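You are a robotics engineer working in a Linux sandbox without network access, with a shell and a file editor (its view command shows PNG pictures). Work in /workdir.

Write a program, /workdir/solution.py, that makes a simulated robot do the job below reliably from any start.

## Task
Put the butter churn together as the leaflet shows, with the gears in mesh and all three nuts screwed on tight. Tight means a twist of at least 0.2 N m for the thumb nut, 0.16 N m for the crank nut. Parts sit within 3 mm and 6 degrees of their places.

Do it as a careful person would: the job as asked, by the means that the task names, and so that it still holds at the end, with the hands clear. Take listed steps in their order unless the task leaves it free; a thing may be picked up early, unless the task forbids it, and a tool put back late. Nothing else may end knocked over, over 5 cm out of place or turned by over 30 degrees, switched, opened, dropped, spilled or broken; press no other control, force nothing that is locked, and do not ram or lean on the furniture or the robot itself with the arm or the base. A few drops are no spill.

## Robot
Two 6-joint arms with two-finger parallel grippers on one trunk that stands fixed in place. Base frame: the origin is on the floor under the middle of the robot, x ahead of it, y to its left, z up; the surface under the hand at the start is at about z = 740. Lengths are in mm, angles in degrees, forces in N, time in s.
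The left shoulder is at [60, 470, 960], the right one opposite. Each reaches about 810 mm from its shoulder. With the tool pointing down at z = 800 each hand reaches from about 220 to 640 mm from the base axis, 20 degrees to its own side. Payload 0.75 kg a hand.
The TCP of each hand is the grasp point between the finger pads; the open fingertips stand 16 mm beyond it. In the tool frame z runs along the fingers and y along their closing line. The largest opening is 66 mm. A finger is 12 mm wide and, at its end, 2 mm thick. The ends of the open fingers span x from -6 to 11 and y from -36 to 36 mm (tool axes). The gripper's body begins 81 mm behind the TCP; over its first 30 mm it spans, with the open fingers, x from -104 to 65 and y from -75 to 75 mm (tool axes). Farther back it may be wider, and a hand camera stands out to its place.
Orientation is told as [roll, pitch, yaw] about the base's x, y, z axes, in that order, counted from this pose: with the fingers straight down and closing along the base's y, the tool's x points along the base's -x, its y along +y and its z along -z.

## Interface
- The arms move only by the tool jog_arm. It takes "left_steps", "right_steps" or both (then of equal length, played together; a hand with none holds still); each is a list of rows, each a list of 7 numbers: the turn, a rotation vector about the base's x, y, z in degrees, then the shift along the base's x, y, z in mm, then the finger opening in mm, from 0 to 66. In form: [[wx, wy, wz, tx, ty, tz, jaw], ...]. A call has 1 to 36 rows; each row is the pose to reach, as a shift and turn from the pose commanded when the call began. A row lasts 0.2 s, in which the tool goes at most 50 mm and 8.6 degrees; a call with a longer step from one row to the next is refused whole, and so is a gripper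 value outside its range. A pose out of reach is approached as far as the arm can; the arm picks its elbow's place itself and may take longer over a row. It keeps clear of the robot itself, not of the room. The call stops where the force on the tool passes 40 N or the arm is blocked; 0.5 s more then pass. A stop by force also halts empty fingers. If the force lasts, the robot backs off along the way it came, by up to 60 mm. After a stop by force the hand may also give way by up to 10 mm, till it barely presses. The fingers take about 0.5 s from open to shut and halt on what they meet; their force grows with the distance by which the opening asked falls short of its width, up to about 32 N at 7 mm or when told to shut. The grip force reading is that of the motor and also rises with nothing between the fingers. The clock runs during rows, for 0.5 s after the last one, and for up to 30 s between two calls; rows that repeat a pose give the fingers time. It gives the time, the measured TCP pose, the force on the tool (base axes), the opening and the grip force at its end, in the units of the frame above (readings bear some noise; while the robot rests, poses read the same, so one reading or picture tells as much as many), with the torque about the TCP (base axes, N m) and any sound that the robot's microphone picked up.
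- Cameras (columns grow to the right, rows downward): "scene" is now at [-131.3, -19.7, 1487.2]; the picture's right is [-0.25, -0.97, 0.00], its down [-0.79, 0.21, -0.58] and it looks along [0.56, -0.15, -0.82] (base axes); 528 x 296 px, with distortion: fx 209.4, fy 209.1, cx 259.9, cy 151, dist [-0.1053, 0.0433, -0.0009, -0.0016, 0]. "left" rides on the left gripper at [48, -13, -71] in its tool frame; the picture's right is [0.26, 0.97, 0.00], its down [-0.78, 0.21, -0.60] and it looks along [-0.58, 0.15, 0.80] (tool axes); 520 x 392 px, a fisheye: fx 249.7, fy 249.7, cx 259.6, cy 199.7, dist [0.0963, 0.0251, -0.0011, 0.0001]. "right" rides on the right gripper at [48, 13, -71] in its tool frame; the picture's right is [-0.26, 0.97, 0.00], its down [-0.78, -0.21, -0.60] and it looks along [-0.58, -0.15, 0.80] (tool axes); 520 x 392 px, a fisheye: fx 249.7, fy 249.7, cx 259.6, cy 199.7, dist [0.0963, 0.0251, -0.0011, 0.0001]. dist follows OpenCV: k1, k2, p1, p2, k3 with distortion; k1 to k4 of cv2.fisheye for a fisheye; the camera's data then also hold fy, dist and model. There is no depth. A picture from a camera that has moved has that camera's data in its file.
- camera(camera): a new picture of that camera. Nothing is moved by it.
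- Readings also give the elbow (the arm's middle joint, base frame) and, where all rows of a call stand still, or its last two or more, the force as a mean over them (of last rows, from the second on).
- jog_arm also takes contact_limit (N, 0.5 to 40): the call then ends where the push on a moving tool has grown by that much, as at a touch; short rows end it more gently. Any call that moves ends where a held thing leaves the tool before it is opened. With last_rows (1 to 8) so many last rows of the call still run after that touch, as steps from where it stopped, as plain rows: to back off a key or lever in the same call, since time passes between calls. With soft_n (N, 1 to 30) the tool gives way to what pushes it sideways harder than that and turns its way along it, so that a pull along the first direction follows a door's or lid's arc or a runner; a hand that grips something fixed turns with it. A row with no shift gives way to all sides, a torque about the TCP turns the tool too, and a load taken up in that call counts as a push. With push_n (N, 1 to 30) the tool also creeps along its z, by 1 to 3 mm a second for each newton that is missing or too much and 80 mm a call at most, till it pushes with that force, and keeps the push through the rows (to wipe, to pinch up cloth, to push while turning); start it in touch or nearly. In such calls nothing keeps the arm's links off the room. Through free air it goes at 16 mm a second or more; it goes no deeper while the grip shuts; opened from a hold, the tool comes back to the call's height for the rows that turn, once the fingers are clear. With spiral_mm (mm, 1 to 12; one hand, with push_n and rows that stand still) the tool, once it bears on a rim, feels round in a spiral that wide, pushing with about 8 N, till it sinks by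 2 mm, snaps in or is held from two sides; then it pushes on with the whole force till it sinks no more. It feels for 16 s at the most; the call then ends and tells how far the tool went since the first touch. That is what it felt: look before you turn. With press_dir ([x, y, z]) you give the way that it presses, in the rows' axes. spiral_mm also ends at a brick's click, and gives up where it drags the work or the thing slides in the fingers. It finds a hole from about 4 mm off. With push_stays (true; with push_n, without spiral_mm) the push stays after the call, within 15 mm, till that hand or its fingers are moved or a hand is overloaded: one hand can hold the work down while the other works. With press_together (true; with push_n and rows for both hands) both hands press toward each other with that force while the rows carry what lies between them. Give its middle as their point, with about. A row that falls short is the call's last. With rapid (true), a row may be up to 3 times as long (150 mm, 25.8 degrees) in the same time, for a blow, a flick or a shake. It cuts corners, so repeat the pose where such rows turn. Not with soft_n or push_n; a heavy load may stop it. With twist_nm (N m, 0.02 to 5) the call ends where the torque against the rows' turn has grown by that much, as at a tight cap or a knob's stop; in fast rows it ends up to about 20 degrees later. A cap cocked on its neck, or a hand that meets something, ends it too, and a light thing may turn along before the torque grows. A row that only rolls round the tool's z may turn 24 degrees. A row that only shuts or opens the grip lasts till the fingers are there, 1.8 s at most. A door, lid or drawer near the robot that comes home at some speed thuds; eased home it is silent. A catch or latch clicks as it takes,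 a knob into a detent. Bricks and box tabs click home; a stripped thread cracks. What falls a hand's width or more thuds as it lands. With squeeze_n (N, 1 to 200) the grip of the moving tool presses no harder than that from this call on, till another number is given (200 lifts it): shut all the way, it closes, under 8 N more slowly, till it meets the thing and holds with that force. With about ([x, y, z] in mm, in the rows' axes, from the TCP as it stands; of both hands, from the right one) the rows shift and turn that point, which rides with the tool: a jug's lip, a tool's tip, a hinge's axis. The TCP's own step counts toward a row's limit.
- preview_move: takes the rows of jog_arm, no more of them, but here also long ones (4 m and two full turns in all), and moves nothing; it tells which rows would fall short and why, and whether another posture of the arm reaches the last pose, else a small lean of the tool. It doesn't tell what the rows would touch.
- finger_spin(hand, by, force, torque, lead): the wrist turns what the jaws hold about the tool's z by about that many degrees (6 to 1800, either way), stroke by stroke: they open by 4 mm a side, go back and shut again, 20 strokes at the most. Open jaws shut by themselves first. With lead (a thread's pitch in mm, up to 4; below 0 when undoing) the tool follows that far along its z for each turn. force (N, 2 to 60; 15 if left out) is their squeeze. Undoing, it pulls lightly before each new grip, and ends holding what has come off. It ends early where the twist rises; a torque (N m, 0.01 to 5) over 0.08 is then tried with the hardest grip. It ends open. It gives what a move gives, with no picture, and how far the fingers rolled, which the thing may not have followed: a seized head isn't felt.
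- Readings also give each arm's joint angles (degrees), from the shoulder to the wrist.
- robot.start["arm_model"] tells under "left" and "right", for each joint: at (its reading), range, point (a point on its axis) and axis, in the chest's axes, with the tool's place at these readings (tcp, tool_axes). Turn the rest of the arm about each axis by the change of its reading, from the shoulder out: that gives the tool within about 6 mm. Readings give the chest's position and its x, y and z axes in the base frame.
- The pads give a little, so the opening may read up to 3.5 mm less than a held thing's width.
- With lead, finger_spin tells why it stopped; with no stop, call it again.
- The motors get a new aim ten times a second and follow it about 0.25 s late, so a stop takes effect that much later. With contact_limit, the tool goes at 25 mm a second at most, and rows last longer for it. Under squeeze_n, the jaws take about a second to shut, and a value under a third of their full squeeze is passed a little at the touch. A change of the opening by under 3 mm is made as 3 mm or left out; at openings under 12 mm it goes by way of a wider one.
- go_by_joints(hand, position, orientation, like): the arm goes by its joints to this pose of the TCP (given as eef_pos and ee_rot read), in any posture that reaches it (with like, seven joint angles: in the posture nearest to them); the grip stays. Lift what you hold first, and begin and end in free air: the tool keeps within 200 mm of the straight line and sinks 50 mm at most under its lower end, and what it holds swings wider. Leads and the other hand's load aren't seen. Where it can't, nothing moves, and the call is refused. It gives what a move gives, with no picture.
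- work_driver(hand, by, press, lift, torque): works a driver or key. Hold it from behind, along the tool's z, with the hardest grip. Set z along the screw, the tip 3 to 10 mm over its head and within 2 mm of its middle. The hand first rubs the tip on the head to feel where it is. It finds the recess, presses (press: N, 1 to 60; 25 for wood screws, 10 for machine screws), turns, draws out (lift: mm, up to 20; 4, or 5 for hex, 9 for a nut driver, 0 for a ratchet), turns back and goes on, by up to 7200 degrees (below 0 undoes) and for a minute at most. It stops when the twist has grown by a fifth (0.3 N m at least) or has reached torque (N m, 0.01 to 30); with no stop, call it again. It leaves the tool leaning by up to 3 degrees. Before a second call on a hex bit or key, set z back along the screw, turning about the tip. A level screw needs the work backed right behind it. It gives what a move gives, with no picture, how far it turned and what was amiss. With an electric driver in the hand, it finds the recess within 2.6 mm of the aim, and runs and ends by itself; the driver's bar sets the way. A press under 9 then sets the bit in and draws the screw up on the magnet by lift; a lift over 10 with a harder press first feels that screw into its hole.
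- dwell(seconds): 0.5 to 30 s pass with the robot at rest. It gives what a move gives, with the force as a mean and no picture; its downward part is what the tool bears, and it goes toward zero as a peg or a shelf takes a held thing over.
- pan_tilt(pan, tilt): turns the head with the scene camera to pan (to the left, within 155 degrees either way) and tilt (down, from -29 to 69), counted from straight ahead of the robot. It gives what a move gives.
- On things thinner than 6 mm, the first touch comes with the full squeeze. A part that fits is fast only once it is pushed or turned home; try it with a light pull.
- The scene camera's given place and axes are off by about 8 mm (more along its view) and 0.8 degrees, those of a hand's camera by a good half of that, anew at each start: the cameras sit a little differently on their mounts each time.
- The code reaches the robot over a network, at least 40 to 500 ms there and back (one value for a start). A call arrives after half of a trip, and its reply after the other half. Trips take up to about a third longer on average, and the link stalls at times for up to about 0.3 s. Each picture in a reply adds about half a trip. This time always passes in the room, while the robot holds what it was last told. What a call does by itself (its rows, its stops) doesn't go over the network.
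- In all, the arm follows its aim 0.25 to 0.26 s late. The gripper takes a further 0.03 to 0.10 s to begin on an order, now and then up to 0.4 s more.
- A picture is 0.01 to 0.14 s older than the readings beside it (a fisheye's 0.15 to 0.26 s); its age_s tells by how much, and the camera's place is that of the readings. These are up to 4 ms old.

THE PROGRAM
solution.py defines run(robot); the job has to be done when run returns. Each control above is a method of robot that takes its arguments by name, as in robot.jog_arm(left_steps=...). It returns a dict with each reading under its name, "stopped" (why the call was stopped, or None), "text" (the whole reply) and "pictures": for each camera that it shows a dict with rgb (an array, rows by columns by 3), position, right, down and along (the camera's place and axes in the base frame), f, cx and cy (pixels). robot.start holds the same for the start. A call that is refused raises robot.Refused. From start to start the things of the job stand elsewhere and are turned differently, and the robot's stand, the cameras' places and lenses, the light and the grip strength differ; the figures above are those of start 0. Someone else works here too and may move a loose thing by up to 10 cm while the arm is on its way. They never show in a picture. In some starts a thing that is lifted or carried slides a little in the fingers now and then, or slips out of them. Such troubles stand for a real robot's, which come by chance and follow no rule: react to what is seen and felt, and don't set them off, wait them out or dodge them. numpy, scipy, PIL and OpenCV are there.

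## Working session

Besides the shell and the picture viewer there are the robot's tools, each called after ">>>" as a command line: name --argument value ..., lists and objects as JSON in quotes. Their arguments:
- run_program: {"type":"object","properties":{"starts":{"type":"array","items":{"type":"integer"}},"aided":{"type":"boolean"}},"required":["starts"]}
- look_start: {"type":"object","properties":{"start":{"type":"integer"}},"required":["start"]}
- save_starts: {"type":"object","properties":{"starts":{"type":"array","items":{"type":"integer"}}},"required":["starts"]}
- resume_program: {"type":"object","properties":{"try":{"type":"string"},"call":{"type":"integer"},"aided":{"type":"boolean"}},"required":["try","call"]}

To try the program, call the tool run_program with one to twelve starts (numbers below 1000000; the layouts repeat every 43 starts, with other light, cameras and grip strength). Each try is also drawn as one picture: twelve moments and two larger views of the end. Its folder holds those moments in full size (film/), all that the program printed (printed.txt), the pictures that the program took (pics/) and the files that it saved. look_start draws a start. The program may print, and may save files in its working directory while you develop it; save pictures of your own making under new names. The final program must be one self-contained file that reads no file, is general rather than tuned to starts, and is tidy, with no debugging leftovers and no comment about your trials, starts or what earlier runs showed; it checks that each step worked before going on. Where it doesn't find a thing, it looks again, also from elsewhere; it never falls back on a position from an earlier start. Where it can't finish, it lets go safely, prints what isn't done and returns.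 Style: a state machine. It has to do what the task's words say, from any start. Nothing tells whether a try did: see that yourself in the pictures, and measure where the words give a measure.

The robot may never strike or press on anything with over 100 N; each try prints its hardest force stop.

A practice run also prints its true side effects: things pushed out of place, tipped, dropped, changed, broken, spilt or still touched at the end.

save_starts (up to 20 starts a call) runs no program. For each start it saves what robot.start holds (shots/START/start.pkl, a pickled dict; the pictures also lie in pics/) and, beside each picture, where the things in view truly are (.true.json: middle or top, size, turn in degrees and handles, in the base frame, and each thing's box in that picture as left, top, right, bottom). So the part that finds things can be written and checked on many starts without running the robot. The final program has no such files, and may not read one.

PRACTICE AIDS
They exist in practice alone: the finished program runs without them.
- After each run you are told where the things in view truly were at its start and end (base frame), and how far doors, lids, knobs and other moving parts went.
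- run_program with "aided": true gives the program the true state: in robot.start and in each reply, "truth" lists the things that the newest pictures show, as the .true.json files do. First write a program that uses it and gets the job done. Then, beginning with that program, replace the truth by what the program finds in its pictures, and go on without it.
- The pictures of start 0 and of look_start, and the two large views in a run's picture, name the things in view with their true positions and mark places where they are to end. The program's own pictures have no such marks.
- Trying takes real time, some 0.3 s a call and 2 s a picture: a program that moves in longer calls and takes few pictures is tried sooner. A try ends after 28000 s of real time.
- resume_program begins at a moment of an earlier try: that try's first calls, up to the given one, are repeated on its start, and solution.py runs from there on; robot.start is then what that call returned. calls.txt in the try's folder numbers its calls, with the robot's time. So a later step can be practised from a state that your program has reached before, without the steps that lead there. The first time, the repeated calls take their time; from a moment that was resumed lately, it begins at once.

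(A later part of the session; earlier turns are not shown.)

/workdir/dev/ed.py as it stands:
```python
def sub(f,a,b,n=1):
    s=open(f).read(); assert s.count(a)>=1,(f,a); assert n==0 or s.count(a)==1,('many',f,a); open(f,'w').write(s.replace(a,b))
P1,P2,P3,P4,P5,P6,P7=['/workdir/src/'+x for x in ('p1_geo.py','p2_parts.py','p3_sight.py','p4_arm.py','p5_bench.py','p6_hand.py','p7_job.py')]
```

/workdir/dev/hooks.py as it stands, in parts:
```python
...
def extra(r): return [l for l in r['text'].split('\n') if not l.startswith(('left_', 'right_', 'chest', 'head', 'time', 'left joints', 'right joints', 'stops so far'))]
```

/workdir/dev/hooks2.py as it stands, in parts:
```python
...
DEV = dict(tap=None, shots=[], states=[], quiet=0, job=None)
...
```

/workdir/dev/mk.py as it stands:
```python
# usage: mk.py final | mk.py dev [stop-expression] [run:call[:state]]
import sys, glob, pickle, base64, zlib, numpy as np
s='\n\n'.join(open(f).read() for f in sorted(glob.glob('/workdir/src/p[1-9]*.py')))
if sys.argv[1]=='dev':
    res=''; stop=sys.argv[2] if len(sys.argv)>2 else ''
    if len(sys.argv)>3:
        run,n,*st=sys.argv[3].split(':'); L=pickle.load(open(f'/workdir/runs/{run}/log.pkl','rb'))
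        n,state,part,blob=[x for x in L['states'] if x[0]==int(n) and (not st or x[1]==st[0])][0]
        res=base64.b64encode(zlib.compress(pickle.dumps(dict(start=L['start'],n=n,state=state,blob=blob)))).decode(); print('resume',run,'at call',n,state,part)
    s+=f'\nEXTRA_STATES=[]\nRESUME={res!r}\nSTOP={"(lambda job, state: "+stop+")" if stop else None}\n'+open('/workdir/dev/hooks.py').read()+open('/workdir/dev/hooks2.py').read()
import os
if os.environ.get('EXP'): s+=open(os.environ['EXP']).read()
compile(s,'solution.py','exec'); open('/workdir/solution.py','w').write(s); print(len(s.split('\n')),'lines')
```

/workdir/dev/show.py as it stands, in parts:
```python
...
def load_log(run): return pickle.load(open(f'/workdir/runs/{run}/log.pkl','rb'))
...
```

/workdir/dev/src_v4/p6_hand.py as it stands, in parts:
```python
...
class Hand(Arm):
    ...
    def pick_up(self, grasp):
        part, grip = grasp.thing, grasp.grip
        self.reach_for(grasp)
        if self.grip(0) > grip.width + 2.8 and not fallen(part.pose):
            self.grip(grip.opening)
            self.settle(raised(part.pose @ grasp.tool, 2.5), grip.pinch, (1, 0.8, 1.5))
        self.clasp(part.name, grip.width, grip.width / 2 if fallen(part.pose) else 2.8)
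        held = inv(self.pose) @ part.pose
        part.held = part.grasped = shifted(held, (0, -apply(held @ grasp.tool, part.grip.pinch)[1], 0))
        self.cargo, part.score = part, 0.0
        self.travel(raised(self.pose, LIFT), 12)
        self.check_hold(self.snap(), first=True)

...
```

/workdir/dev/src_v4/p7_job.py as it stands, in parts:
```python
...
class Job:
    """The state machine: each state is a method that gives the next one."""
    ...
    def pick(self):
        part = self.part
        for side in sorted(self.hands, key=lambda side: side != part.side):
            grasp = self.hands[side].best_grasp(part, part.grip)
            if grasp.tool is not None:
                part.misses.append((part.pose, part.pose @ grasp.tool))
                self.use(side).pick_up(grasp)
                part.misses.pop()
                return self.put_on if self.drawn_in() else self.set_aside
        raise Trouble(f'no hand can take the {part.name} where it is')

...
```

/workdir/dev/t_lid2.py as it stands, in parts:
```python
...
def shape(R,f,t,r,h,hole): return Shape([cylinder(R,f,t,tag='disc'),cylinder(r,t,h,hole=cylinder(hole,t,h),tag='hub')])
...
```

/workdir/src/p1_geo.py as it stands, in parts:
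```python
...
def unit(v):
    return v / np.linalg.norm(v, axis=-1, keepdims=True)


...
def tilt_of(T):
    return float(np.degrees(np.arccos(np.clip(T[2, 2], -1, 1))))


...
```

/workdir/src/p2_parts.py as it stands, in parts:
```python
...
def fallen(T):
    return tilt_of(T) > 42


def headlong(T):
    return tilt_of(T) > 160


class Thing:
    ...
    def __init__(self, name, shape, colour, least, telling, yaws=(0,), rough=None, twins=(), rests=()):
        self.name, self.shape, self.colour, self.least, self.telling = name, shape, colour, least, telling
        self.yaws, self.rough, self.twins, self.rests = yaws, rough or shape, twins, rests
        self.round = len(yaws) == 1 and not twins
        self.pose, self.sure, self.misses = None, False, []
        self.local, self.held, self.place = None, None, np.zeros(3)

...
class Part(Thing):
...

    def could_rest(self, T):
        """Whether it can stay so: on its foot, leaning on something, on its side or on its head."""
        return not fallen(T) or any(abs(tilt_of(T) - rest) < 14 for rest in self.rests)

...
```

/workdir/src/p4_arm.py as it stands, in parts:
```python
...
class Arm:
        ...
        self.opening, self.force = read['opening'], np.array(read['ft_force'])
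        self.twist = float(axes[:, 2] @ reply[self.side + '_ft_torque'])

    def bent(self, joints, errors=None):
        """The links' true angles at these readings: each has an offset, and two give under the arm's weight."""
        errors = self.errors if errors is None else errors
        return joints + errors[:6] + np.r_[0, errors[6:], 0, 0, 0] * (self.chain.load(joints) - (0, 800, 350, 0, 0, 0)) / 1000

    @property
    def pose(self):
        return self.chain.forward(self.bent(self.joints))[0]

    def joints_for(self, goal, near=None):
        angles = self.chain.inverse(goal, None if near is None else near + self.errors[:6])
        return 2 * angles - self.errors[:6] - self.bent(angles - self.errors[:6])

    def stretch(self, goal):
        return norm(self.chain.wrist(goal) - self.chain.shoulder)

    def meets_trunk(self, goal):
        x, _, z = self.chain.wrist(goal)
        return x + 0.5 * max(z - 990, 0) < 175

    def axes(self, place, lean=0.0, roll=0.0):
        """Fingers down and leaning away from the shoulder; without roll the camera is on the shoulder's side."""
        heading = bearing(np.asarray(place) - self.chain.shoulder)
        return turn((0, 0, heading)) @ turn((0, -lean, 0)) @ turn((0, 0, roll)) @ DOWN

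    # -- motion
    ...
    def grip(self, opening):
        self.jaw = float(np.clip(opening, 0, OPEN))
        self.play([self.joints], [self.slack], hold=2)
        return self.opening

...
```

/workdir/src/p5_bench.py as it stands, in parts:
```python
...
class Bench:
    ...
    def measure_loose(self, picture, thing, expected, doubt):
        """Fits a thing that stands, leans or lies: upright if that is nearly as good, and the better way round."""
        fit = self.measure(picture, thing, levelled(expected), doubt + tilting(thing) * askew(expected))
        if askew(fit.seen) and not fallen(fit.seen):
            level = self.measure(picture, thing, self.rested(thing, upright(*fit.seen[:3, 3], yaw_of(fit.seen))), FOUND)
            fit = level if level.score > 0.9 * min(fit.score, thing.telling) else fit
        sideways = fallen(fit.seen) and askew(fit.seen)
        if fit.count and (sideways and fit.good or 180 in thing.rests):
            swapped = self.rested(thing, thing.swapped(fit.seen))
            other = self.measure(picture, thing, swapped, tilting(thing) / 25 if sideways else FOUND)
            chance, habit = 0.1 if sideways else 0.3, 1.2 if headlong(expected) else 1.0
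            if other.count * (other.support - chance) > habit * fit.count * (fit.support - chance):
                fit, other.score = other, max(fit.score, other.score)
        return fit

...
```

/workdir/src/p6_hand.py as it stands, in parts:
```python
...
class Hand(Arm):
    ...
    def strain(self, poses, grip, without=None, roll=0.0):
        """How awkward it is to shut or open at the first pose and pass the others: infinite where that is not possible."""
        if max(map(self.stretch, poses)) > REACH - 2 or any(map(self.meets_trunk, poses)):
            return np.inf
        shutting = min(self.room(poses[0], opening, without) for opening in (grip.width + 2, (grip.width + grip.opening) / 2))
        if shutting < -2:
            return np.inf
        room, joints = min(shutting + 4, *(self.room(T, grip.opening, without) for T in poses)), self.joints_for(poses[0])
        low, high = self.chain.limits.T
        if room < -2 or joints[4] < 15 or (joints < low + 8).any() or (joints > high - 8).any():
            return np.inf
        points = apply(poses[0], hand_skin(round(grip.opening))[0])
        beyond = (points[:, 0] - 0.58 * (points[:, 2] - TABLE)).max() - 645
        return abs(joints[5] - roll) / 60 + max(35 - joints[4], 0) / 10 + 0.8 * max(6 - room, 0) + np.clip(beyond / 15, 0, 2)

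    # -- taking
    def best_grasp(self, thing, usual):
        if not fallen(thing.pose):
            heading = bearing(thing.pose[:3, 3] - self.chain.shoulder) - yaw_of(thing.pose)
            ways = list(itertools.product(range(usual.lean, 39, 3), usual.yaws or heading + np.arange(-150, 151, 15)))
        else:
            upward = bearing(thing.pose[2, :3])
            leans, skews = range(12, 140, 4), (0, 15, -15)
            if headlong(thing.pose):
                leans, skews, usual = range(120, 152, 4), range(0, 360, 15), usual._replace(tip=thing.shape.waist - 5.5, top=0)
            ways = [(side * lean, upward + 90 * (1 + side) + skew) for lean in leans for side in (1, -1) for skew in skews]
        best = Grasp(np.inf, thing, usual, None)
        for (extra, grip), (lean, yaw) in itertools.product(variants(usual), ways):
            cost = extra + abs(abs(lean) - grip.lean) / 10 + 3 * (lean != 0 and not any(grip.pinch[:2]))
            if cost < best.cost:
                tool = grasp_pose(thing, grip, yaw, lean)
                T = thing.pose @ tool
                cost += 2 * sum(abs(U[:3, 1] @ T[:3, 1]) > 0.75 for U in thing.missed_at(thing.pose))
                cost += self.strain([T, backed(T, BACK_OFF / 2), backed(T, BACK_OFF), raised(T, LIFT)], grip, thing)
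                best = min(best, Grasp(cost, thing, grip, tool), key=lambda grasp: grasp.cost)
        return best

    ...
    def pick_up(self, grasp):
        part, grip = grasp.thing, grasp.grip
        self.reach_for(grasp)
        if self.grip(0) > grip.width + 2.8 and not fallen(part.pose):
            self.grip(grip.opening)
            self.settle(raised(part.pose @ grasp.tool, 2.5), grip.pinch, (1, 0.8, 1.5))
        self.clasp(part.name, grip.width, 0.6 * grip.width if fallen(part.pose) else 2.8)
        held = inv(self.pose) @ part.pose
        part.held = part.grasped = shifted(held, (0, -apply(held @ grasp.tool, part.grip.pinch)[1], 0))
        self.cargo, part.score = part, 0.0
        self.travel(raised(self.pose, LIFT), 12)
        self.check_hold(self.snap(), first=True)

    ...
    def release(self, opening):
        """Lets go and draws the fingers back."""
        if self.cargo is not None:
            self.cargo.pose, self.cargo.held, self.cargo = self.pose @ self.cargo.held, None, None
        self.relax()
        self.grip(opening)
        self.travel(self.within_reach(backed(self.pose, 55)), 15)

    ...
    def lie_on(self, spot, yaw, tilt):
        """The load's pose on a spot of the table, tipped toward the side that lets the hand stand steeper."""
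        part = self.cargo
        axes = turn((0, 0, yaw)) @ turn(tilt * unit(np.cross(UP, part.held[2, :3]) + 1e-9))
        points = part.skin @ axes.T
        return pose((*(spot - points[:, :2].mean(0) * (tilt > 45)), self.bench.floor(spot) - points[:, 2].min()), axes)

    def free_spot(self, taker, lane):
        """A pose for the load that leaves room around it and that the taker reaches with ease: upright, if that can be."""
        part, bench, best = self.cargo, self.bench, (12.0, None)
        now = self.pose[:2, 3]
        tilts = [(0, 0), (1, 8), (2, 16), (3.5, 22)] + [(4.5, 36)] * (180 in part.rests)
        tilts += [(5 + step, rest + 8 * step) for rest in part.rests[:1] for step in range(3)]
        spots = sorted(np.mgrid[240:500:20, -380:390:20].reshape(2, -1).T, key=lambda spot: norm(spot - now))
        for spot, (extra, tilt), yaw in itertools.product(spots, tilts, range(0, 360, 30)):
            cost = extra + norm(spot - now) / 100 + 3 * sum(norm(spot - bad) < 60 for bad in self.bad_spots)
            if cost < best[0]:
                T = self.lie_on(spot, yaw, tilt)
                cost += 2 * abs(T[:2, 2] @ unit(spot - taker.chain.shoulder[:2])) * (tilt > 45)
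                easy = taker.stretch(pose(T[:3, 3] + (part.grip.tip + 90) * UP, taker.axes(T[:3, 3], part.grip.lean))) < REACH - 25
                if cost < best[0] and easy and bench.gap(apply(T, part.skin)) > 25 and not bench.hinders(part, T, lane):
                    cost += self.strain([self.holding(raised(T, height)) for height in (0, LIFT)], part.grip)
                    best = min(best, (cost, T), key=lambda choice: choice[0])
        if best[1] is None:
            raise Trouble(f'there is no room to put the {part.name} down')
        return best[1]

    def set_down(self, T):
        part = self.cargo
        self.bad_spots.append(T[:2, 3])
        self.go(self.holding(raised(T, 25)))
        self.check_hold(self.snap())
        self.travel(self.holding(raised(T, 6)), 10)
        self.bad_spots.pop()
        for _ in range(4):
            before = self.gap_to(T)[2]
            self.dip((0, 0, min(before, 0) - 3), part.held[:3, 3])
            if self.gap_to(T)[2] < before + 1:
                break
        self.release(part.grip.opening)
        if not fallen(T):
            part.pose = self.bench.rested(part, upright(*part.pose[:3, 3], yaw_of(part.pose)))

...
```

```bash
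cd /workdir/runs; cut -c1-170 040_start59/out.txt | grep -v "slide\|see \(large\|crank\|frame\|bridge\|paddle\)" | head -90
```

```text
== 553 put_on small gear t=1051.6 real=0
  seat None held [  -4.6    0.1  -12.1 -147.4  -62.5   45.7]
== 553 set_aside small gear t=1051.6 real=0
  spot (342.3,-328.0,754.5 yaw 60.0 tilt 106.0) tool lean 39 joints [  1.  29. 127.  56.  50.  28.] 17s
  558 see small gear* 0.55/370/1.33 by [-0.1  0.  -0.   0.4  0.1  0.1] err [ 4.2 -7.9 20.1] 38.6 tilt 107
  560 dip [ 0.   0.  -9.2] gap  F [-5. -2. 10.] []
  561 dip [ 0  0 -3] gap  F [-5. -2. 10.] []
== 564 aim small gear t=1094.7 real=39
== 567 find small gear t=1102.5 real=43
  569 see small gear 0.57/446/1.15 by [ 1.1 -2.3  0.6 -9.5  7.3  2.2] err [ 6.8 -8.6 21. ] 40.5 tilt 118
  569 see small gear 0.35/445/0.75 by [ 1.4  2.8 -6.7 -0.4  0.7 -0. ] err [ 3.6  6.3 21.5] 40.1 tilt 118
== 569 pick small gear t=1106.7 real=45
  grasp right small gear at [ 350. -326.  755.] cost 10.3 lean 96 tip 11.3 open 36 world 22 j [-26.  45. -44.] room 15.1 stretch 354
  572 see small gear 0.64/439/1.45 by [-1.4 -1.2  1.1  1.8  0.2 -1.7] err [ 6.2 -6.9 22.1] 36.6 tilt 118
  572 see small gear 0.26/446/0.00 BAD by [ 0.9  0.8 -1.7 -0.   0.4  0.1] err [ 3.6  2.7 21.8] 36.2 tilt 118
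  574 see small gear 0.60/435/1.38 by [-0.2 -0.2  0.5 -0.3  0.2  0.6] err [ 6.1 -6.3 22.1] 37.2 tilt 118
  574 see small gear 0.27/434/0.00 BAD by [ 2.6  2.7 -6.6 -0.5 -0.6 -0. ] err [ 2.2  8.7 21.8] 38.5 tilt 118
  580 clasp small gear 23.9 (17.9) force 23.6
  582 see small gear* 0.52/376/1.29 by [-0.   0.4  0.5  1.   0.1 29.5] err [ 5.6 -6.6 22.8] -24.2 tilt 117
  582 see small gear* 0.52/376/1.28 by [ 0.   0.5  0.5  1.   0.1 29.5] err [ 5.5 -6.6 22.7] -24.3 tilt 117
  582 see small gear* 0.53/376/1.29 by [-0.   0.4  7.5  1.1  0.1 29.5] err [ 5.5 -6.6 22.8] -24.4 tilt 117
== 582 put_on small gear t=1127.9 real=57
  seat None held [-18.    0.3  -8.4 -10.8  94.8 -11.1]
== 582 set_aside small gear t=1127.9 real=57
  spot (354.0,-273.8,752.1 yaw -60.0 tilt 90.0) tool lean 5 joints [ 33.  24. 121.  -6.  34.  84.] 13s
  585 see small gear* 0.61/374/1.43 by [-0.4 -0.1 -0.2 -0.9 -0.9  0.1] err [-2.5  7.  16.6] -13.5 tilt 90
  587 dip [ 0.   0.  -7.6] gap  F [0. 1. 8.] []
  588 dip [ 0  0 -3] gap  F [-0.  1.  8.] []
  589 !! stopped in row 4 (right hand): the held thing left the tool; the commanded pose is now the measured one ['stopped in row 4 (right hand): the held thing left the 
set_aside: the small gear slipped out of the right hand
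== 589 recover small gear t=1159.4 real=84
== 594 aim small gear t=1168.2 real=87
== 597 find small gear t=1174.2 real=90
  599 see small gear 0.28/485/0.00 BAD by [-24.8  25.3  -1.2   0.2   0.1   1.5] err [ 5.3 -2.8  6.8] 44.5 tilt 118
  599 see small gear 0.30/486/0.00 BAD by [-1.1  3.4 -2.6 -0.1 -0.  -5. ] err [ 6.3  0.6 27.4] 1.1 tilt 118
599 discover small gear [ 333 -238  756] t118 err [ 4.5  6.5 24.2] -12.1 tilt 118 | crank -
== 599 pick small gear t=1178.2 real=97
  grasp right small gear at [ 333. -238.  756.] cost 10.2 lean 88 tip 11.3 open 36 world 30 j [76. 28. 43.] room 8.6 stretch 292
  601 see small gear 0.59/438/1.32 by [-12.7   7.2  -4.9  -7.8  -3.8   5.3] err [ 2.7  4.2 39.3] -1.4 tilt 118
  601 see small gear 0.24/445/0.00 BAD by [ 0.5 -3.3 -2.8  0.1 -0.2 -0.2] err [ 5.2 -7.6 37.7] -1.9 tilt 118
  603 see small gear 0.54/432/1.35 by [10.9 -9.6  0.1  4.1  5.  -5.4] err [ 3.   9.  25.5] -6.6 tilt 118
  603 see small gear 0.26/434/0.00 BAD by [ 1.2 -3.8 -4.1  0.1 -0.8 -0.1] err [ 5.9 -4.1 24.3] -7.6 tilt 118
  608 settle 4  [ 0.3  0.8  0.1  0.3 -0.2 -0.3]
  610 clasp small gear 17.9 (17.9) force 23.7
  611 !! stopped in row 5 (right hand): the held thing left the tool; the commanded pose is now the measured one ['stopped in row 5 (right hand): the held thing left the 
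pick: the small gear slipped out of the right hand
== 611 recover small gear t=1205.8 real=108
== 616 aim small gear t=1214.0 real=110
== 619 find small gear t=1221.7 real=114
  621 see small gear 0.37/470/0.00 BAD by [-0.3 23.3 -1.   0.1  0.  -2.6] err [7.8 6.  8. ] 20.4 tilt 118
  621 see small gear 0.33/479/0.00 BAD by [-2.2  0.3 -2.9 -0.  -0.1  6. ] err [10.1  6.2 28.7] -40.5 tilt 118
621 discover small gear [ 330 -216  759] t113 err [ 8.   4.3 28.1] 3.4 tilt 118
== 621 pick small gear t=1225.2 real=118
  grasp right small gear at [ 330. -216.  759.] cost 9.8 lean 72 tip 11.3 open 36 world 43 j [ 141.   37. -154.] room 8.5 stretch 236
  623 see small gear 0.60/412/1.27 by [ 2.8 -5.9 -1.4  1.1  5.5 17.7] err [ 7.4  9.4 24. ] 24.7 tilt 118
  623 see small gear 0.33/410/0.00 BAD by [ 0.8  0.  -0.7 -0.2  0.4  0. ] err [ 1.1  3.5 23.8] 25.5 tilt 118
pick: the right arm was stopped: out of reach
== 624 recover small gear t=1233.7 real=121
```

```bash
cd /workdir/dev; python3 - <<'EOF'
from t_lie import *
L=load_log('040_start59')
for e in L['log']:
    if e['n'] in (622,624): print(e['n'],e['name'],len(e['kw'].get('right_steps',[])),extra(e['rep']),e['rep']['right_eef_pos'],e['rep']['right_ee_rot'],e['rep']['right_joint angles'])
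EOF
rm -f ../pics/m.png; python3 show.py 040_start59 5 250 572r 574Z 582Z 585Z 599r 601Z 603Z 621r 623r
```

```text
622 jog_arm 10 [] [297.6, -283.8, 810.5] [17.2, -40.0, 36.7] [20.6, 9.4, 0.0, 155.4, 123.4, 32.9, -141.9]
624 jog_arm 9 ['right hand out of reach, approached as far as the arm can: row 5 (row 5: joint 6 at its end (1 is at the shoulder); short by 6.0 mm and 2.0 degrees)'] [304.5, -264.2, 786.9] [2.6, -43.8, 43.0] [35.1, 17.3, 0.0, 155.7, 166.7, 37.0, -175.1]
```

View /workdir/pics/m.png

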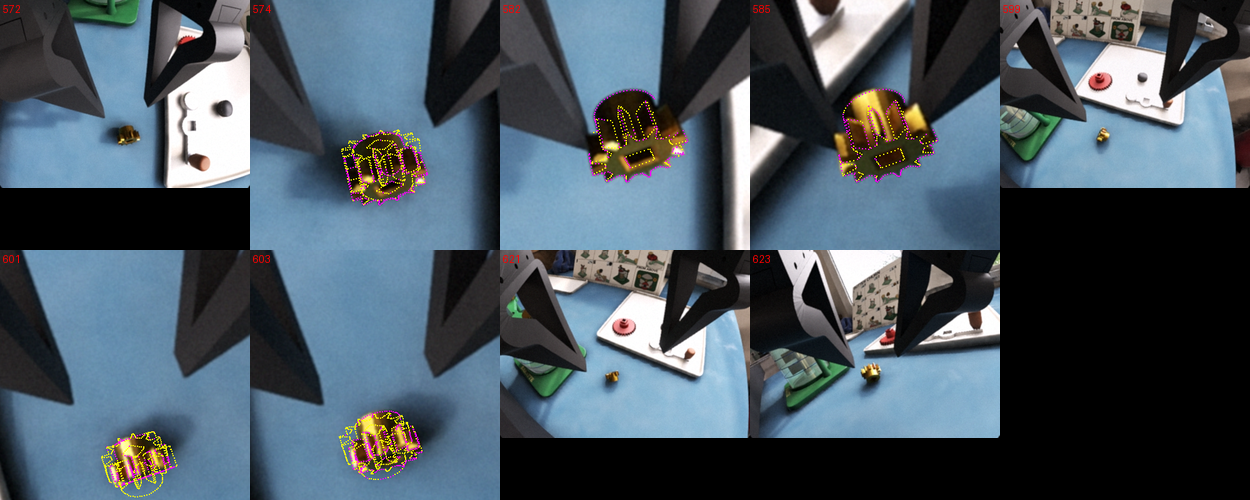

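```bash
cd /workdir/dev; cat > e.py <<'EOF'
from ed import *
sub(P6,'''            leans, skews = range(12, 140, 4), (0, 15, -15)
            if headlong(thing.pose):
                leans, skews, usual = range(120, 152, 4), range(0, 360, 15), usual._replace(tip=thing.shape.waist - 5.5, top=0)
            ways''','''            leans, skews = (range(120, 152, 4), range(0, 360, 15)) if headlong(thing.pose) else (range(12, 140, 4), (0, 15, -15))
            ways''')
sub(P6,"cost = extra + abs(abs(lean) - grip.lean) / 10 +","cost = extra + abs(abs(lean) - grip.lean) / (5 if fallen(thing.pose) else 10) +")
sub(P2,'''    def could_rest(self, T):''','''    @property
    def squat(self):
        """Whether it is so low that it can be tipped from its side onto its foot."""
        return 180 in self.rests

    @property
    def best_grip(self):
        """A squat part that has toppled is taken by its widest step."""
        if not (self.squat and fallen(self.pose)):
            return self.grip
        return self.grip._replace(tip=self.shape.waist - 5.5, top=0, opening=44, width=2 * self.shape.radius - 2)

    def could_rest(self, T):''')
sub(P7,"best_grasp(part, part.grip)","best_grasp(part, part.best_grip)")
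sub(P6,"0.6 * grip.width if fallen(part.pose) else 2.8","grip.width / 2 if fallen(part.pose) else 2.8")
sub(P6,'''        tilts = [(0, 0), (1, 8), (2, 16), (3.5, 22)] + [(4.5, 36)] * (180 in part.rests)
        tilts += [(5 + step, rest + 8 * step) for rest in part.rests[:1] for step in range(3)]
''','''        tilts = [(0, 0), (1, 8), (2, 16), (3.5, 22)] + [(4, 33), (4.5, 44), (5.5, 54)] * part.squat
        tilts += [(9 + step, rest + 8 * step) for rest in part.rests[:1] for step in range(3)]
''')
sub(P6,"self.cargo, self.bench, (12.0, None)","self.cargo, self.bench, (18.0, None)")
sub(P6,"unit(spot - taker.chain.shoulder[:2])) * (tilt > 45)","unit(spot - taker.chain.shoulder[:2])) * (tilt > 60)")
sub(P6,"points[:, :2].mean(0) * (tilt > 45)","points[:, :2].mean(0) * (tilt > 60)")
sub(P6,"        if not fallen(T):\n            part.pose","        if tilt_of(T) < 60:\n            part.pose")
sub(P6,"self.release(part.grip.opening)\n        if tilt","self.release(max(part.grip.opening, self.opening + 16))\n        if tilt")
sub(P6,'''        return abs(joints[5] - roll) / 60 + max(35 - joints[4], 0) / 10 + 0.8 * max(6 - room, 0) + np.clip(beyond / 15, 0, 2)
''','''        wrist = abs(joints[5] - roll) / 60 + max(35 - joints[4], 0) / 10 + max(abs(joints[3]) - 90, 0) / 10
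        return wrist + 0.8 * max(6 - room, 0) + np.clip(beyond / 15, 0, 2)
''')
sub(P5,"(sideways and fit.good or 180 in thing.rests)","(sideways and fit.good or thing.squat)")
sub(P2,'''    @property
    def squat(self):
        """Whether it is so low that it can be tipped from its side onto its foot."""
        return 180 in self.rests

''','')
sub(P2,"        self.round = len(yaws) == 1 and not twins\n","        self.round, self.squat = len(yaws) == 1 and not twins, 180 in rests\n")
sub(P2,'"""A squat part that has toppled is taken by its widest step."""','"""The grip for the way that it lies: a squat part that has toppled is taken by its widest step."""')
EOF
python3 e.py; python3 mk.py dev "job.setbacks[job.part]>=6 or job.bench.named['small gear'].done" 040_start59:564:aim
```

```text
resume 040_start59 at call 564 aim small gear
2318 lines
```

>>> resume_program --try "040_start59" --call 564 --aided true

```text
start 59: the program ran to its end; ended at 1203 s after 55 calls; force stops 0; side effects: none; picture: runs/041_start59/film.png
truly, at the start (base frame, mm): churn frame middle [522.0, -18.0, 814.0], turned -91.0 degrees; churn jar middle [591.0, 151.0, 796.0], turned -90.0 degrees; churn paddle middle [566.0, 420.0, 817.0], turned 134.0 degrees; churn lid middle [589.0, 284.0, 759.0], turned -90.0 degrees; churn bridge middle [578.0, -230.0, 768.0], turned -90.0 degrees; small gear middle [538.0, -162.0, 754.0], turned -90.0 degrees; large gear middle [456.0, -178.0, 760.0], turned -90.0 degrees; crank middle [433.0, -308.0, 763.0], turned -90.0 degrees; thumb nut middle [593.0, -358.0, 753.0], turned -90.0 degrees; thumb nut middle [528.0, -358.0, 753.0], turned -90.0 degrees; crank nut middle [498.0, -280.0, 755.0], turned -90.0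 degrees; enamel tray middle [518.0, -260.0, 747.0], turned -90.0 degrees; enamel tray middle [589.0, 270.0, 750.0], turned -90.0 degrees; butter churn leaflet middle [748.0, -10.0, 873.0], turned -90.0 degrees
truly, at the end (base frame, mm): churn frame middle [291.0, -46.0, 814.0], turned -96.0 degrees; churn jar middle [291.0, -47.0, 802.0], turned -118.0 degrees; churn paddle middle [291.0, -47.0, 829.0], turned 73.0 degrees; churn lid middle [291.0, -47.0, 859.0], turned -137.0 degrees; churn bridge middle [281.0, -45.0, 895.0], turned -96.0 degrees; small gear middle [291.0, -47.0, 890.0], turned 163.0 degrees; large gear middle [456.0, -178.0, 760.0], turned -90.0 degrees; crank middle [433.0, -308.0, 763.0], turned -90.0 degrees; thumb nut middle [319.0, 15.0, 888.0], turned -115.0 degrees; thumb nut middle [305.0, -112.0, 888.0], turned -163.0 degrees; crank nut middle [498.0, -280.0, 755.0], turned -90.0 degrees; enamel tray middle [518.0, -260.0, 747.0], turned -90.0 degrees; enamel tray middle [589.0, 270.0, 750.0], turned -90.0 degrees; coffee jug middle [627.0, 650.0, 975.0], turned 0.0 degrees
 calls 619 cpu 16 MB 118
```

```bash
cd /workdir/runs; cut -c1-170 041_start59/out.txt | grep -v "slide\|see \(large\|crank\|frame\|bridge\|paddle\)\|BAD" | head -70
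```

```text
== 564 aim small gear t=1094.7 real=0
== 567 find small gear t=1102.6 real=4
  569 see small gear 0.58/446/1.19 by [ 0.  -2.8  0.1 -8.7  7.1  1.5] err [ 6.4 -8.9 22.2] 39.2 tilt 118
  569 see small gear 0.36/445/0.77 by [ 1.6  2.4 -6.5 -1.1 -0.2 -0. ] err [ 3.   5.7 22.6] 40.6 tilt 118
== 569 pick small gear t=1106.8 real=6
  grasp right small gear at [ 349. -326.  756.] cost 18.4 lean 80 tip -1.0499999999999998 open 44 world 37 j [-35.  58. 146.] room 12.1 stretch 371
  571 see small gear 0.58/409/1.33 by [-0.1 -1.1  1.6 -1.6  1.1 -2.7] err [ 6.6 -7.1 22.2] 37.0 tilt 118
  571 see small gear 0.35/434/0.69 by [ 0.6  0.7 -0.2 -0.3  0.8  0.1] err [ 4.4  1.  21.4] 36.4 tilt 118
  573 see small gear 0.58/407/1.42 by [-0.4 -0.6  0.4  0.1 -0.1  2.7] err [ 6.5 -6.4 22.6] 39.5 tilt 118
  573 see small gear 0.35/326/0.81 by [ 1.2  1.1 -0.3 -0.2  0.3 -0.1] err [ 4.1  2.1 21.3] 39.4 tilt 118
  579 clasp small gear 25.5 (25.7) force 23.5
  581 see small gear* 0.68/301/1.52 by [-0.3 -0.4  0.3  0.4  0.4 29.8] err [ 5.8 -5.7 24. ] -21.7 tilt 119
  581 see small gear* 0.68/302/1.53 by [-0.4 -0.5  0.4  0.3  0.5 29.8] err [ 5.8 -5.6 24.1] -21.7 tilt 119
  581 see small gear* 0.68/302/1.52 by [-0.3 -0.4  7.3  0.4  0.4 29.8] err [ 5.8 -5.7 24. ] -21.8 tilt 119
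  581 see small gear* 0.68/301/1.53 by [-0.3 -0.4 14.3  0.4  0.4 29.8] err [ 5.8 -5.7 24. ] -21.7 tilt 119
== 581 put_on small gear t=1127.0 real=17
  seat None held [   2.     0.1   -9.3 -107.5  -13.6  129.2]
== 581 set_aside small gear t=1127.0 real=17
  spot (340.0,-320.0,748.4 yaw 90.0 tilt 44.0) tool lean 35 joints [  5.  28. 130.  58.  44.  31.] 9s
  584 see small gear* 0.64/300/1.52 by [ 0.6  0.3 -0.4 -0.2 -0.2 -0.5] err [ 3.8 -5.1 10.6] -4.3 tilt 44
  586 dip [ 0.   0.  -9.4] gap  F [-4. -1. 10.] []
  587 dip [ 0  0 -3] gap  F [-0. -2. 11.] []
== 590 aim small gear t=1154.3 real=39
== 593 find small gear t=1162.3 real=43
  595 see small gear 0.52/482/0.99 by [ 3.1 -0.3  1.6  0.  -0.1  0.7] err [ 3.9 -1.2  1.6] 1.3
  595 see small gear 0.37/479/0.63 by [ 0.1  0.2 -2.1 -0.  -0.  12. ] err [ 3.7 -1.3 18.9] 29.0
== 595 pick small gear t=1166.5 real=45
  grasp right small gear at [ 348. -314.  740.] cost 0.2 lean 0 tip 11.3 open 36 world 0 j [ 3. 33. -2.] room 19.7 stretch 330
  597 see small gear 0.60/476/1.31 by [ 1.2  0.3  0.7 -0.1  0.  -0.7] err [3.7 0.  0.7] 0.5
  597 see small gear 0.40/467/0.74 by [ 0.  -0.  -0.5  0.1  0.  -0.5] err [ 3.7 -0.  17.3] -17.9
  599 see small gear 0.65/439/1.33 by [ 0.3  0.1  0.4 -0.1 -0.  -0.3] err [3.6 0.3 1.1] 0.2
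  599 see small gear 0.36/444/0.68 by [-0.  -0.2 -0.7  0.   0.  -0.9] err [ 3.8  0.3 17.5] -44.0
  603 clasp small gear 17.9 (17.9) force 24.3
  605 see small gear* 0.73/284/1.40 by [ 0.4 -0.9 -0.1 -1.1  0.2  0.5] err [3.2 0.7 0.9] 0.6
  605 see small gear* 0.74/284/1.41 by [ 0.4 -1.  -0.1 -1.   0.2  0.5] err [3.2 0.7 0.9] 0.6
== 605 put_on small gear t=1181.0 real=54
  seat (0.3,-0.7,140.7 yaw 80.0 tilt 0.0) held [ -3.3  -0.1 -27.5  -0.5   0.1  59.1]
  608 see small gear* 0.67/285/1.50 by [ 0.1 -0.3 -0.6 -0.3 -0.2  0.4] err [1.3 1.2 2. ] 0.4 tilt 2
  610 see small gear* 0.72/284/1.55 by [ 0.1 -0.2 -0.5 -0.  -0.1  0.4] err [1.8 0.4 2.4] 0.9
  613 see small gear* 0.66/283/1.55 by [ 0.  -0.2 -0.4 -0.   0.   0.1] err [1.6 0.7 2.4] 0.3
  614 dip [ -0.7   0.2 -12. ] gap [ 1.  -0.7 -9.   1.2 -0.9  0.6] F [-4. -7.  0.] []
  615 dip [  0.  -0. -12.] gap [ 0.2 -1.6 -0.9  1.6 -1.1  0.7] F [-4. -8.  3.] []
== 618 inspect small gear t=1202.7 real=69
  619 see small gear 0.51/469/1.26 by [-2.   0.3  1.7 -1.1 -0.7 -0.3] err [ 1.4 -0.4  1. ] -0.3
== 619 aim large gear t=1202.7 real=70
```

```bash
cd /workdir/dev; cat > x_go.py <<'EOF'

_rep = Job.report
def _report(self):
    if not DEV.get('gone'):
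        DEV['gone'] = 1; self.surveyed = False; self.setbacks.clear()
        for p in self.bench.parts: p.misses = []
        return self.choose
    return _rep(self)
Job.report = _report
EOF
grep "== .* report" ../runs/037*/out.txt; EXP=x_go.py python3 mk.py dev "job.setbacks[job.part]>=6" 037_start16:172:report
```

```text
../runs/037_start0/out.txt:== 122 report  t=260.6 real=317
../runs/037_start16/out.txt:== 172 report  t=343.6 real=405
../runs/037_start18/out.txt:== 119 report  t=222.8 real=305
../runs/037_start7/out.txt:== 123 report  t=262.8 real=324
resume 037_start16 at call 172 report None
2327 lines
```

>>> resume_program --try "037_start16" --call 172 --aided true

```text
start 16: the program ran to its end; ended at 1392 s after 458 calls; force stops 0; side effects: none; picture: runs/042_start16/film.png
truly, at the start (base frame, mm): churn frame middle [522.0, -18.0, 814.0], turned -91.0 degrees; churn jar middle [591.0, 151.0, 796.0], turned -90.0 degrees; churn paddle middle [566.0, 420.0, 817.0], turned 134.0 degrees; churn lid middle [589.0, 284.0, 759.0], turned -90.0 degrees; churn bridge middle [578.0, -230.0, 768.0], turned -90.0 degrees; small gear middle [538.0, -162.0, 754.0], turned -90.0 degrees; large gear middle [456.0, -178.0, 760.0], turned -90.0 degrees; crank middle [433.0, -308.0, 763.0], turned -90.0 degrees; thumb nut middle [593.0, -358.0, 753.0], turned -90.0 degrees; thumb nut middle [528.0, -358.0, 753.0], turned -90.0 degrees; crank nut middle [498.0, -280.0, 755.0], turned -90.0 degrees; enamel tray middle [518.0, -260.0, 747.0], turned -90.0 degrees; enamel tray middle [589.0, 270.0, 750.0], turned -90.0 degrees; butter churn leaflet middle [748.0, -10.0, 873.0], turned -90.0 degrees
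truly, at the end (base frame, mm): churn frame middle [290.0, -40.0, 814.0], turned -98.0 degrees; churn jar middle [291.0, -41.0, 802.0], turned -116.0 degrees; churn paddle middle [291.0, -41.0, 829.0], turned 76.0 degrees; churn lid middle [291.0, -40.0, 859.0], turned -134.0 degrees; churn bridge middle [281.0, -38.0, 895.0], turned -98.0 degrees; small gear middle [370.0, -180.0, 748.0], turned 42.0 degrees; large gear middle [459.0, -181.0, 760.0], turned -89.0 degrees; crank middle [440.0, -313.0, 763.0], turned -89.0 degrees; thumb nut middle [196.0, 345.0, 754.0], turned 127.0 degrees; thumb nut middle [322.0, -248.0, 754.0], turned 45.0 degrees; enamel tray middle [524.0, -263.0, 747.0], turned -89.0 degrees; coffee jug middle [627.0, 650.0, 975.0], turned 0.0 degrees; enamel tray middle [589.0, 270.0, 750.0], turned -90.0 degrees; butter churn leaflet middle [748.0, -10.0, 873.0], turned -90.0 degrees
truly, parts that move: radio tuning knob turns from 0 (shut) to 270 (open) degrees: 0 at the start, 0 to 0 on the way, 0 at the end; radio volume knob turns from 0 (shut) to 270 (open) degrees: 0 at the start, 0 to 0 on the way, 0 at the end
set_aside: the right arm was stopped: out of reach
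pick: the fingers closed to 26 mm, not on the small gear
pick: the fingers closed to 26 mm, not on the small gear
pick: the small gear is not where it was
pick: the fingers closed to 26 mm, not on the small gear
pick: the right arm was stopped: out of reach
pick: the first thumb nut is not where it was
find: the first thumb nut is gone from its place
pick: no hand can take the first thumb nut where it is
pick: no hand can take the first thumb nut where it is
pick: no hand can take the first thumb nut where it is calls 630 cpu 367 MB 175
```

```bash
cd /workdir/runs; cut -c1-420 042_start16/out.txt | grep "^[0-9a-z]\|spot\|grasp.*nut\|clasp.*nut\|==.*\(survey\|set_aside\)" | grep -v "clasp.*nut 26" | head -70
```

```text
== 172 survey jar t=343.8 real=0
188 discover jar [595 150 746] err [ 4.  -1.3  0. ] | paddle [569 421 746] err [3.  0.7 0. ] 1.2 | lid [590 284 746] err [ 0.9 -0.5  0. ] | bridge [ 593 -236  746] err [ 0.3 -4.   0. ] 1.1 | first thumb nut [438  28 740] err [5.9 1.5 0. ] tilt 180 | second thumb nut - | small gear [ 362 -179  740] err [-6.1 -9.6  0. ] 31.1 | large gear [ 458 -187  746] err [-1.4 -6.1  0. ] 0.7 | crank [ 435 -316  746] err [-5.4 -5.9 
208 discover second thumb nut - | crank nut [ 204 -332  740] err [-7.5 -9.9  0. ] tilt 180
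  grasp right first thumb nut at [434.  21. 755.] cost 32.2 lean 136 tip 4.650000000000002 open 44 world 44 j [-59.  38.  94.] room 5.5 stretch 517
  225 clasp first thumb nut 27.0 (26.400000000000002) force 33.0
== 227 set_aside first thumb nut t=485.9 real=115
  spot (274.7,-234.9,755.7 yaw 150.0 tilt 98.0) tool lean 36 joints [ 68.  32. 121. -41.  53. -37.] 17s
set_aside: the right arm was stopped: out of reach
== 232 set_aside first thumb nut t=518.1 real=144
  spot (334.7,-234.9,755.7 yaw 150.0 tilt 98.0) tool lean 36 joints [ 59.  34. 115. -44.  53. -44.] 15s
244 discover first thumb nut -
pick: the fingers closed to 26 mm, not on the small gear
268 discover small gear -
pick: the fingers closed to 26 mm, not on the small gear
290 discover small gear -
pick: the small gear is not where it was
297 discover small gear -
pick: the fingers closed to 26 mm, not on the small gear
320 discover first thumb nut - | small gear -
322 discover first thumb nut - | small gear [ 328 -259  756] t82 err [-42.4 -79.   16.4] -43.5
pick: the right arm was stopped: out of reach
== 516 survey first thumb nut t=1037.4 real=423
532 discover first thumb nut - | second thumb nut - | small gear - | large gear [ 461 -182  746] err [ 2. -1.  0.] -0.3 | crank [ 442 -312  746] err [ 2.1 -1.6  0. ] 0.6 | crank nut [ 214 -324  740] err [ 1.9 -2.5  0. ] tilt 180
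552 discover first thumb nut [192 343 763] t87 err [-4.4 -2.5 22.9] tilt 90 | second thumb nut [ 368 -186  742] t24 err [ 29.8  48.2 -19.2] tilt 97 | small gear [ 328 -257  759] t90 err [-41.7 -77.5  19.4] 33.5
556 discover first thumb nut -
  grasp left first thumb nut at [203. 338. 750.] cost 9.5 lean 32 tip 4.650000000000002 open 44 world 37 j [18. 58.  7.] room 14.1 stretch 311
pick: the first thumb nut is not where it was
569 discover first thumb nut -
571 discover first thumb nut -
573 discover first thumb nut -
find: the first thumb nut is gone from its place
== 575 survey first thumb nut t=1222.6 real=598
592 discover first thumb nut - | second thumb nut - | small gear - | large gear [ 461 -182  746] err [ 1.9 -1.1  0. ] -0.0 | crank [ 442 -311  746] err [ 2.4 -1.3  0. ] 0.6 | crank nut [ 214 -324  740] err [ 2.  -2.1  0. ] tilt 180
612 discover first thumb nut [ 369 -178  750] t78 err [ 31.3  56.4 -10.8] tilt 97 | second thumb nut [ 325 -245  740] err [3.4 2.5 4. ] tilt 90 | small gear [ 328 -257  761] t91 err [-41.7 -76.9  21.3] -30.0
616 discover first thumb nut [ 372 -181  724] t29 err [ 33.7  52.7 -37.4] tilt 97 | second thumb nut -
pick: no hand can take the first thumb nut where it is
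623 discover first thumb nut -
pick: no hand can take the first thumb nut where it is
630 discover first thumb nut -
pick: no hand can take the first thumb nut where it is
```

```bash
cd /workdir/runs; sed -n '/== 227 set_aside/,/== 325 /p' 042_start16/out.txt | cut -c1-150 | grep -v "slide\|see \(large\|crank\|frame\|bridge\|paddle\)" | head -64; cd ../dev;  rm -f ../pics/m.png; python3 show.py 042_start16 5 260 234-296
```

```text
== 227 set_aside first thumb nut t=485.9 real=115
  spot (274.7,-234.9,755.7 yaw 150.0 tilt 98.0) tool lean 36 joints [ 68.  32. 121. -41.  53. -37.] 17s
set_aside: the right arm was stopped: out of reach
== 230 recover first thumb nut t=514.5 real=143
== 232 set_aside first thumb nut t=518.1 real=144
  spot (334.7,-234.9,755.7 yaw 150.0 tilt 98.0) tool lean 36 joints [ 59.  34. 115. -44.  53. -44.] 15s
  236 see first thumb nut* 0.51/213/1.42 by [-0.1 -0.   0.4  0.3 -0.   0. ] err [-3.5 -1.5 19.8] tilt 97
  238 dip [ 0.   0.  -9.3] gap  F [-4. -4.  8.] []
  239 dip [ 0  0 -3] gap  F [-5. -5. 12.] []
== 242 find small gear t=548.8 real=172
  244 see first thumb nut 0.72/250/1.80 by [ 8.4 26.  -3.2  0.6 13.9 -0. ] err [-4.5 -1.9 21.6] tilt 90
  244 see first thumb nut 0.53/211/1.19 by [-0.2 -0.   2.5  0.3 -0.4  0. ] err [  7.9 -14.5  21.7] tilt 90
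  244 see small gear 0.53/487/1.01 by [ 3.8  2.   0.2  0.  -0.   0.2] err [-1.9 -8.6  0.2] 31.3
  244 see small gear 0.37/479/0.64 by [-0.1  0.1  0.2  0.  -0.  -0.5] err [-1.8 -8.6 16.6] 4.0
244 discover first thumb nut -
== 244 pick small gear t=553.8 real=175
  grasp right small gear at [ 366. -178.  740.] cost 0.2 lean 0 tip 11.3 open 36 world 0 j [ 2. 46. 13.] room 7.7 stretch 426
  246 see small gear 0.52/487/1.13 by [ 1.  -0.2 -0.   0.1 -0.  -0.5] err [-1.  -9.1 -0. ] 30.7
  246 see small gear 0.33/475/0.00 BAD by [-0.1  0.   0.6 -0.  -0.1 -0.6] err [-0.8 -9.1 16.2] -2.1
  248 see small gear 0.56/460/1.27 by [ 0.5  0.8  0.4  0.  -0.1  0.1] err [-0.3 -8.4  0.4] 30.9
  248 see small gear 0.29/466/0.00 BAD by [-0.4  0.3  0.6 -0.  -0.1 -0.3] err [ 0.2 -8.3 16.2] -13.0
  254 settle 5  [ 0.9 -0.1  0.4 -0.3  0.1  0.1]
  260 clasp small gear 25.5 (17.9) force 33.1
pick: the fingers closed to 26 mm, not on the small gear
== 260 recover small gear t=577.4 real=184
== 265 find small gear t=585.8 real=187
  268 see first thumb nut 0.79/252/1.95 by [-0.5  0.2  0.2  0.1 -0.7 -0. ] err [-4.5 -2.2 21.1] tilt 90
  268 see first thumb nut 0.50/214/1.06 by [-0.8 -1.2  1.2 -1.8 -3.2  0.1] err [  8.  -16.5  20.8] tilt 90
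  268 see small gear 0.46/489/0.89 by [ 1.4 -2.8 -1.6  0.  -0.   0. ] err [-1.7 -7.5 -1.2] 31.9
  268 see small gear 0.35/479/0.60 by [-0.   0.1  1.8  0.  -0.  -3.1] err [-1.6 -7.4 15. ] 26.2
268 discover small gear -
== 268 pick small gear t=588.8 real=192
  grasp right small gear at [ 368. -181.  740.] cost 1.0 lean 0 tip 11.3 open 36 world 0 j [ 2. 45. 58.] room 7.7 stretch 424
  270 see small gear 0.54/461/1.19 by [-1.1 -3.  -0.5 -0.2 -0.  -1.2] err [ -3.5 -10.1  -0.5] 30.6
  270 see small gear 0.36/450/0.71 by [-0.1  0.1  0.6  0.  -0.1 -1. ] err [ -3.4 -10.1  16.2] -29.0
  272 see small gear 0.56/446/1.25 by [ 0.1  0.5  0.6 -0.  -0.   0.3] err [-3.3 -9.7  0.1] 31.0
  272 see small gear 0.36/445/0.80 by [ 0.1  0.   7.2  0.   0.  -0.2] err [-3.4 -9.6  9.6] 12.2
  280 clasp small gear 26.2 (17.9) force 33.0
pick: the fingers closed to 26 mm, not on the small gear
== 280 recover small gear t=611.0 real=201
== 285 find small gear t=619.6 real=204
  290 see first thumb nut 0.79/254/1.90 by [ 0.4 -0.  -0.1  0.9 -0.3  0. ] err [-4.6 -2.1 21.6] tilt 90
  290 see first thumb nut 0.52/211/1.18 by [-0.3 -0.1  2.7 -0.5  1.3  0. ] err [  7.9 -14.4  21.6] tilt 90
  290 see small gear 0.53/489/0.98 by [ 0.5 -2.  -0.2  0.1  0.1  1.7] err [-2.4 -7.7 -0.1] 32.7
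  290 see small gear 0.33/480/0.00 BAD by [ 0.1 -0.1 -0.3 -0.  -0.1  0.7] err [-2.4 -7.8 17.1] 38.3
290 discover small gear -
== 290 pick small gear t=626.7 real=209
  grasp right small gear at [ 367. -185.  740.] cost 2.0 lean 0 tip 11.3 open 27.9 world 0 j [  2.  45. -46.] room 1.8 stretch 421
  292 see small gear 0.42/491/0.00 BAD by [-0.3  4.2 -0.9  0.1  0.   0.4] err [-1.6 -3.6 -0.9] 33.0
  292 see small gear 0.27/482/0.00 BAD by [-0.1 -0.2  1.4 -0.  -0.   1.7] err [-1.6 -3.8 15.4] 26.2
pick: the small gear is not where it was
== 292 recover small gear t=633.8 real=213
== 294 find small gear t=638.2 real=214
  297 see first thumb nut 0.80/252/1.98 by [-3.   0.8 -0.1 -0.6 -0.2 -0.3] err [-4.5 -2.3 18.4] tilt 90
  297 see first thumb nut 0.51/213/1.08 by [ 0.  -0.2  1.2 -1.  -3.4  0. ] err [  8.9 -15.7  18.6] tilt 90
  297 see small gear 0.51/489/1.01 by [-0.1 -0.  -0.4  0.  -0.  -1.7] err [-2.5 -7.7 -0.4] 30.9
  297 see small gear 0.37/482/0.69 by [-0.1  0.   0.6 -0.  -0.   0.5] err [-2.4 -7.7 16.2] 33.2
297 discover small gear -
== 297 pick small gear t=642.2 real=219
  grasp right small gear at [ 367. -185.  740.] cost 2.2 lean 0 tip 11.3 open 36 world 0 j [ 2. 45. 13.] room 7.7 stretch 422
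  299 see small gear 0.51/489/1.13 by [ 0.9 -0.1 -0.2  0.2  0.   0.2] err [-1.6 -8.  -0.2] 31.1
  299 see small gear 0.34/474/0.68 by [-0.2  0.1  1.2 -0.1 -0.1  0.5] err [-1.3 -8.  15.6] 20.9
  301 see small gear 0.50/463/1.16 by [ 0.2  0.5  0.3  0.1 -0.1 -0.1] err [-1.2 -7.6  0.1] 31.0
  301 see small gear 0.33/467/0.00 BAD by [ 0.1 -0.   7.2  0.1  0.   0.1] err [-1.3 -7.6  9.6] 10.5
```

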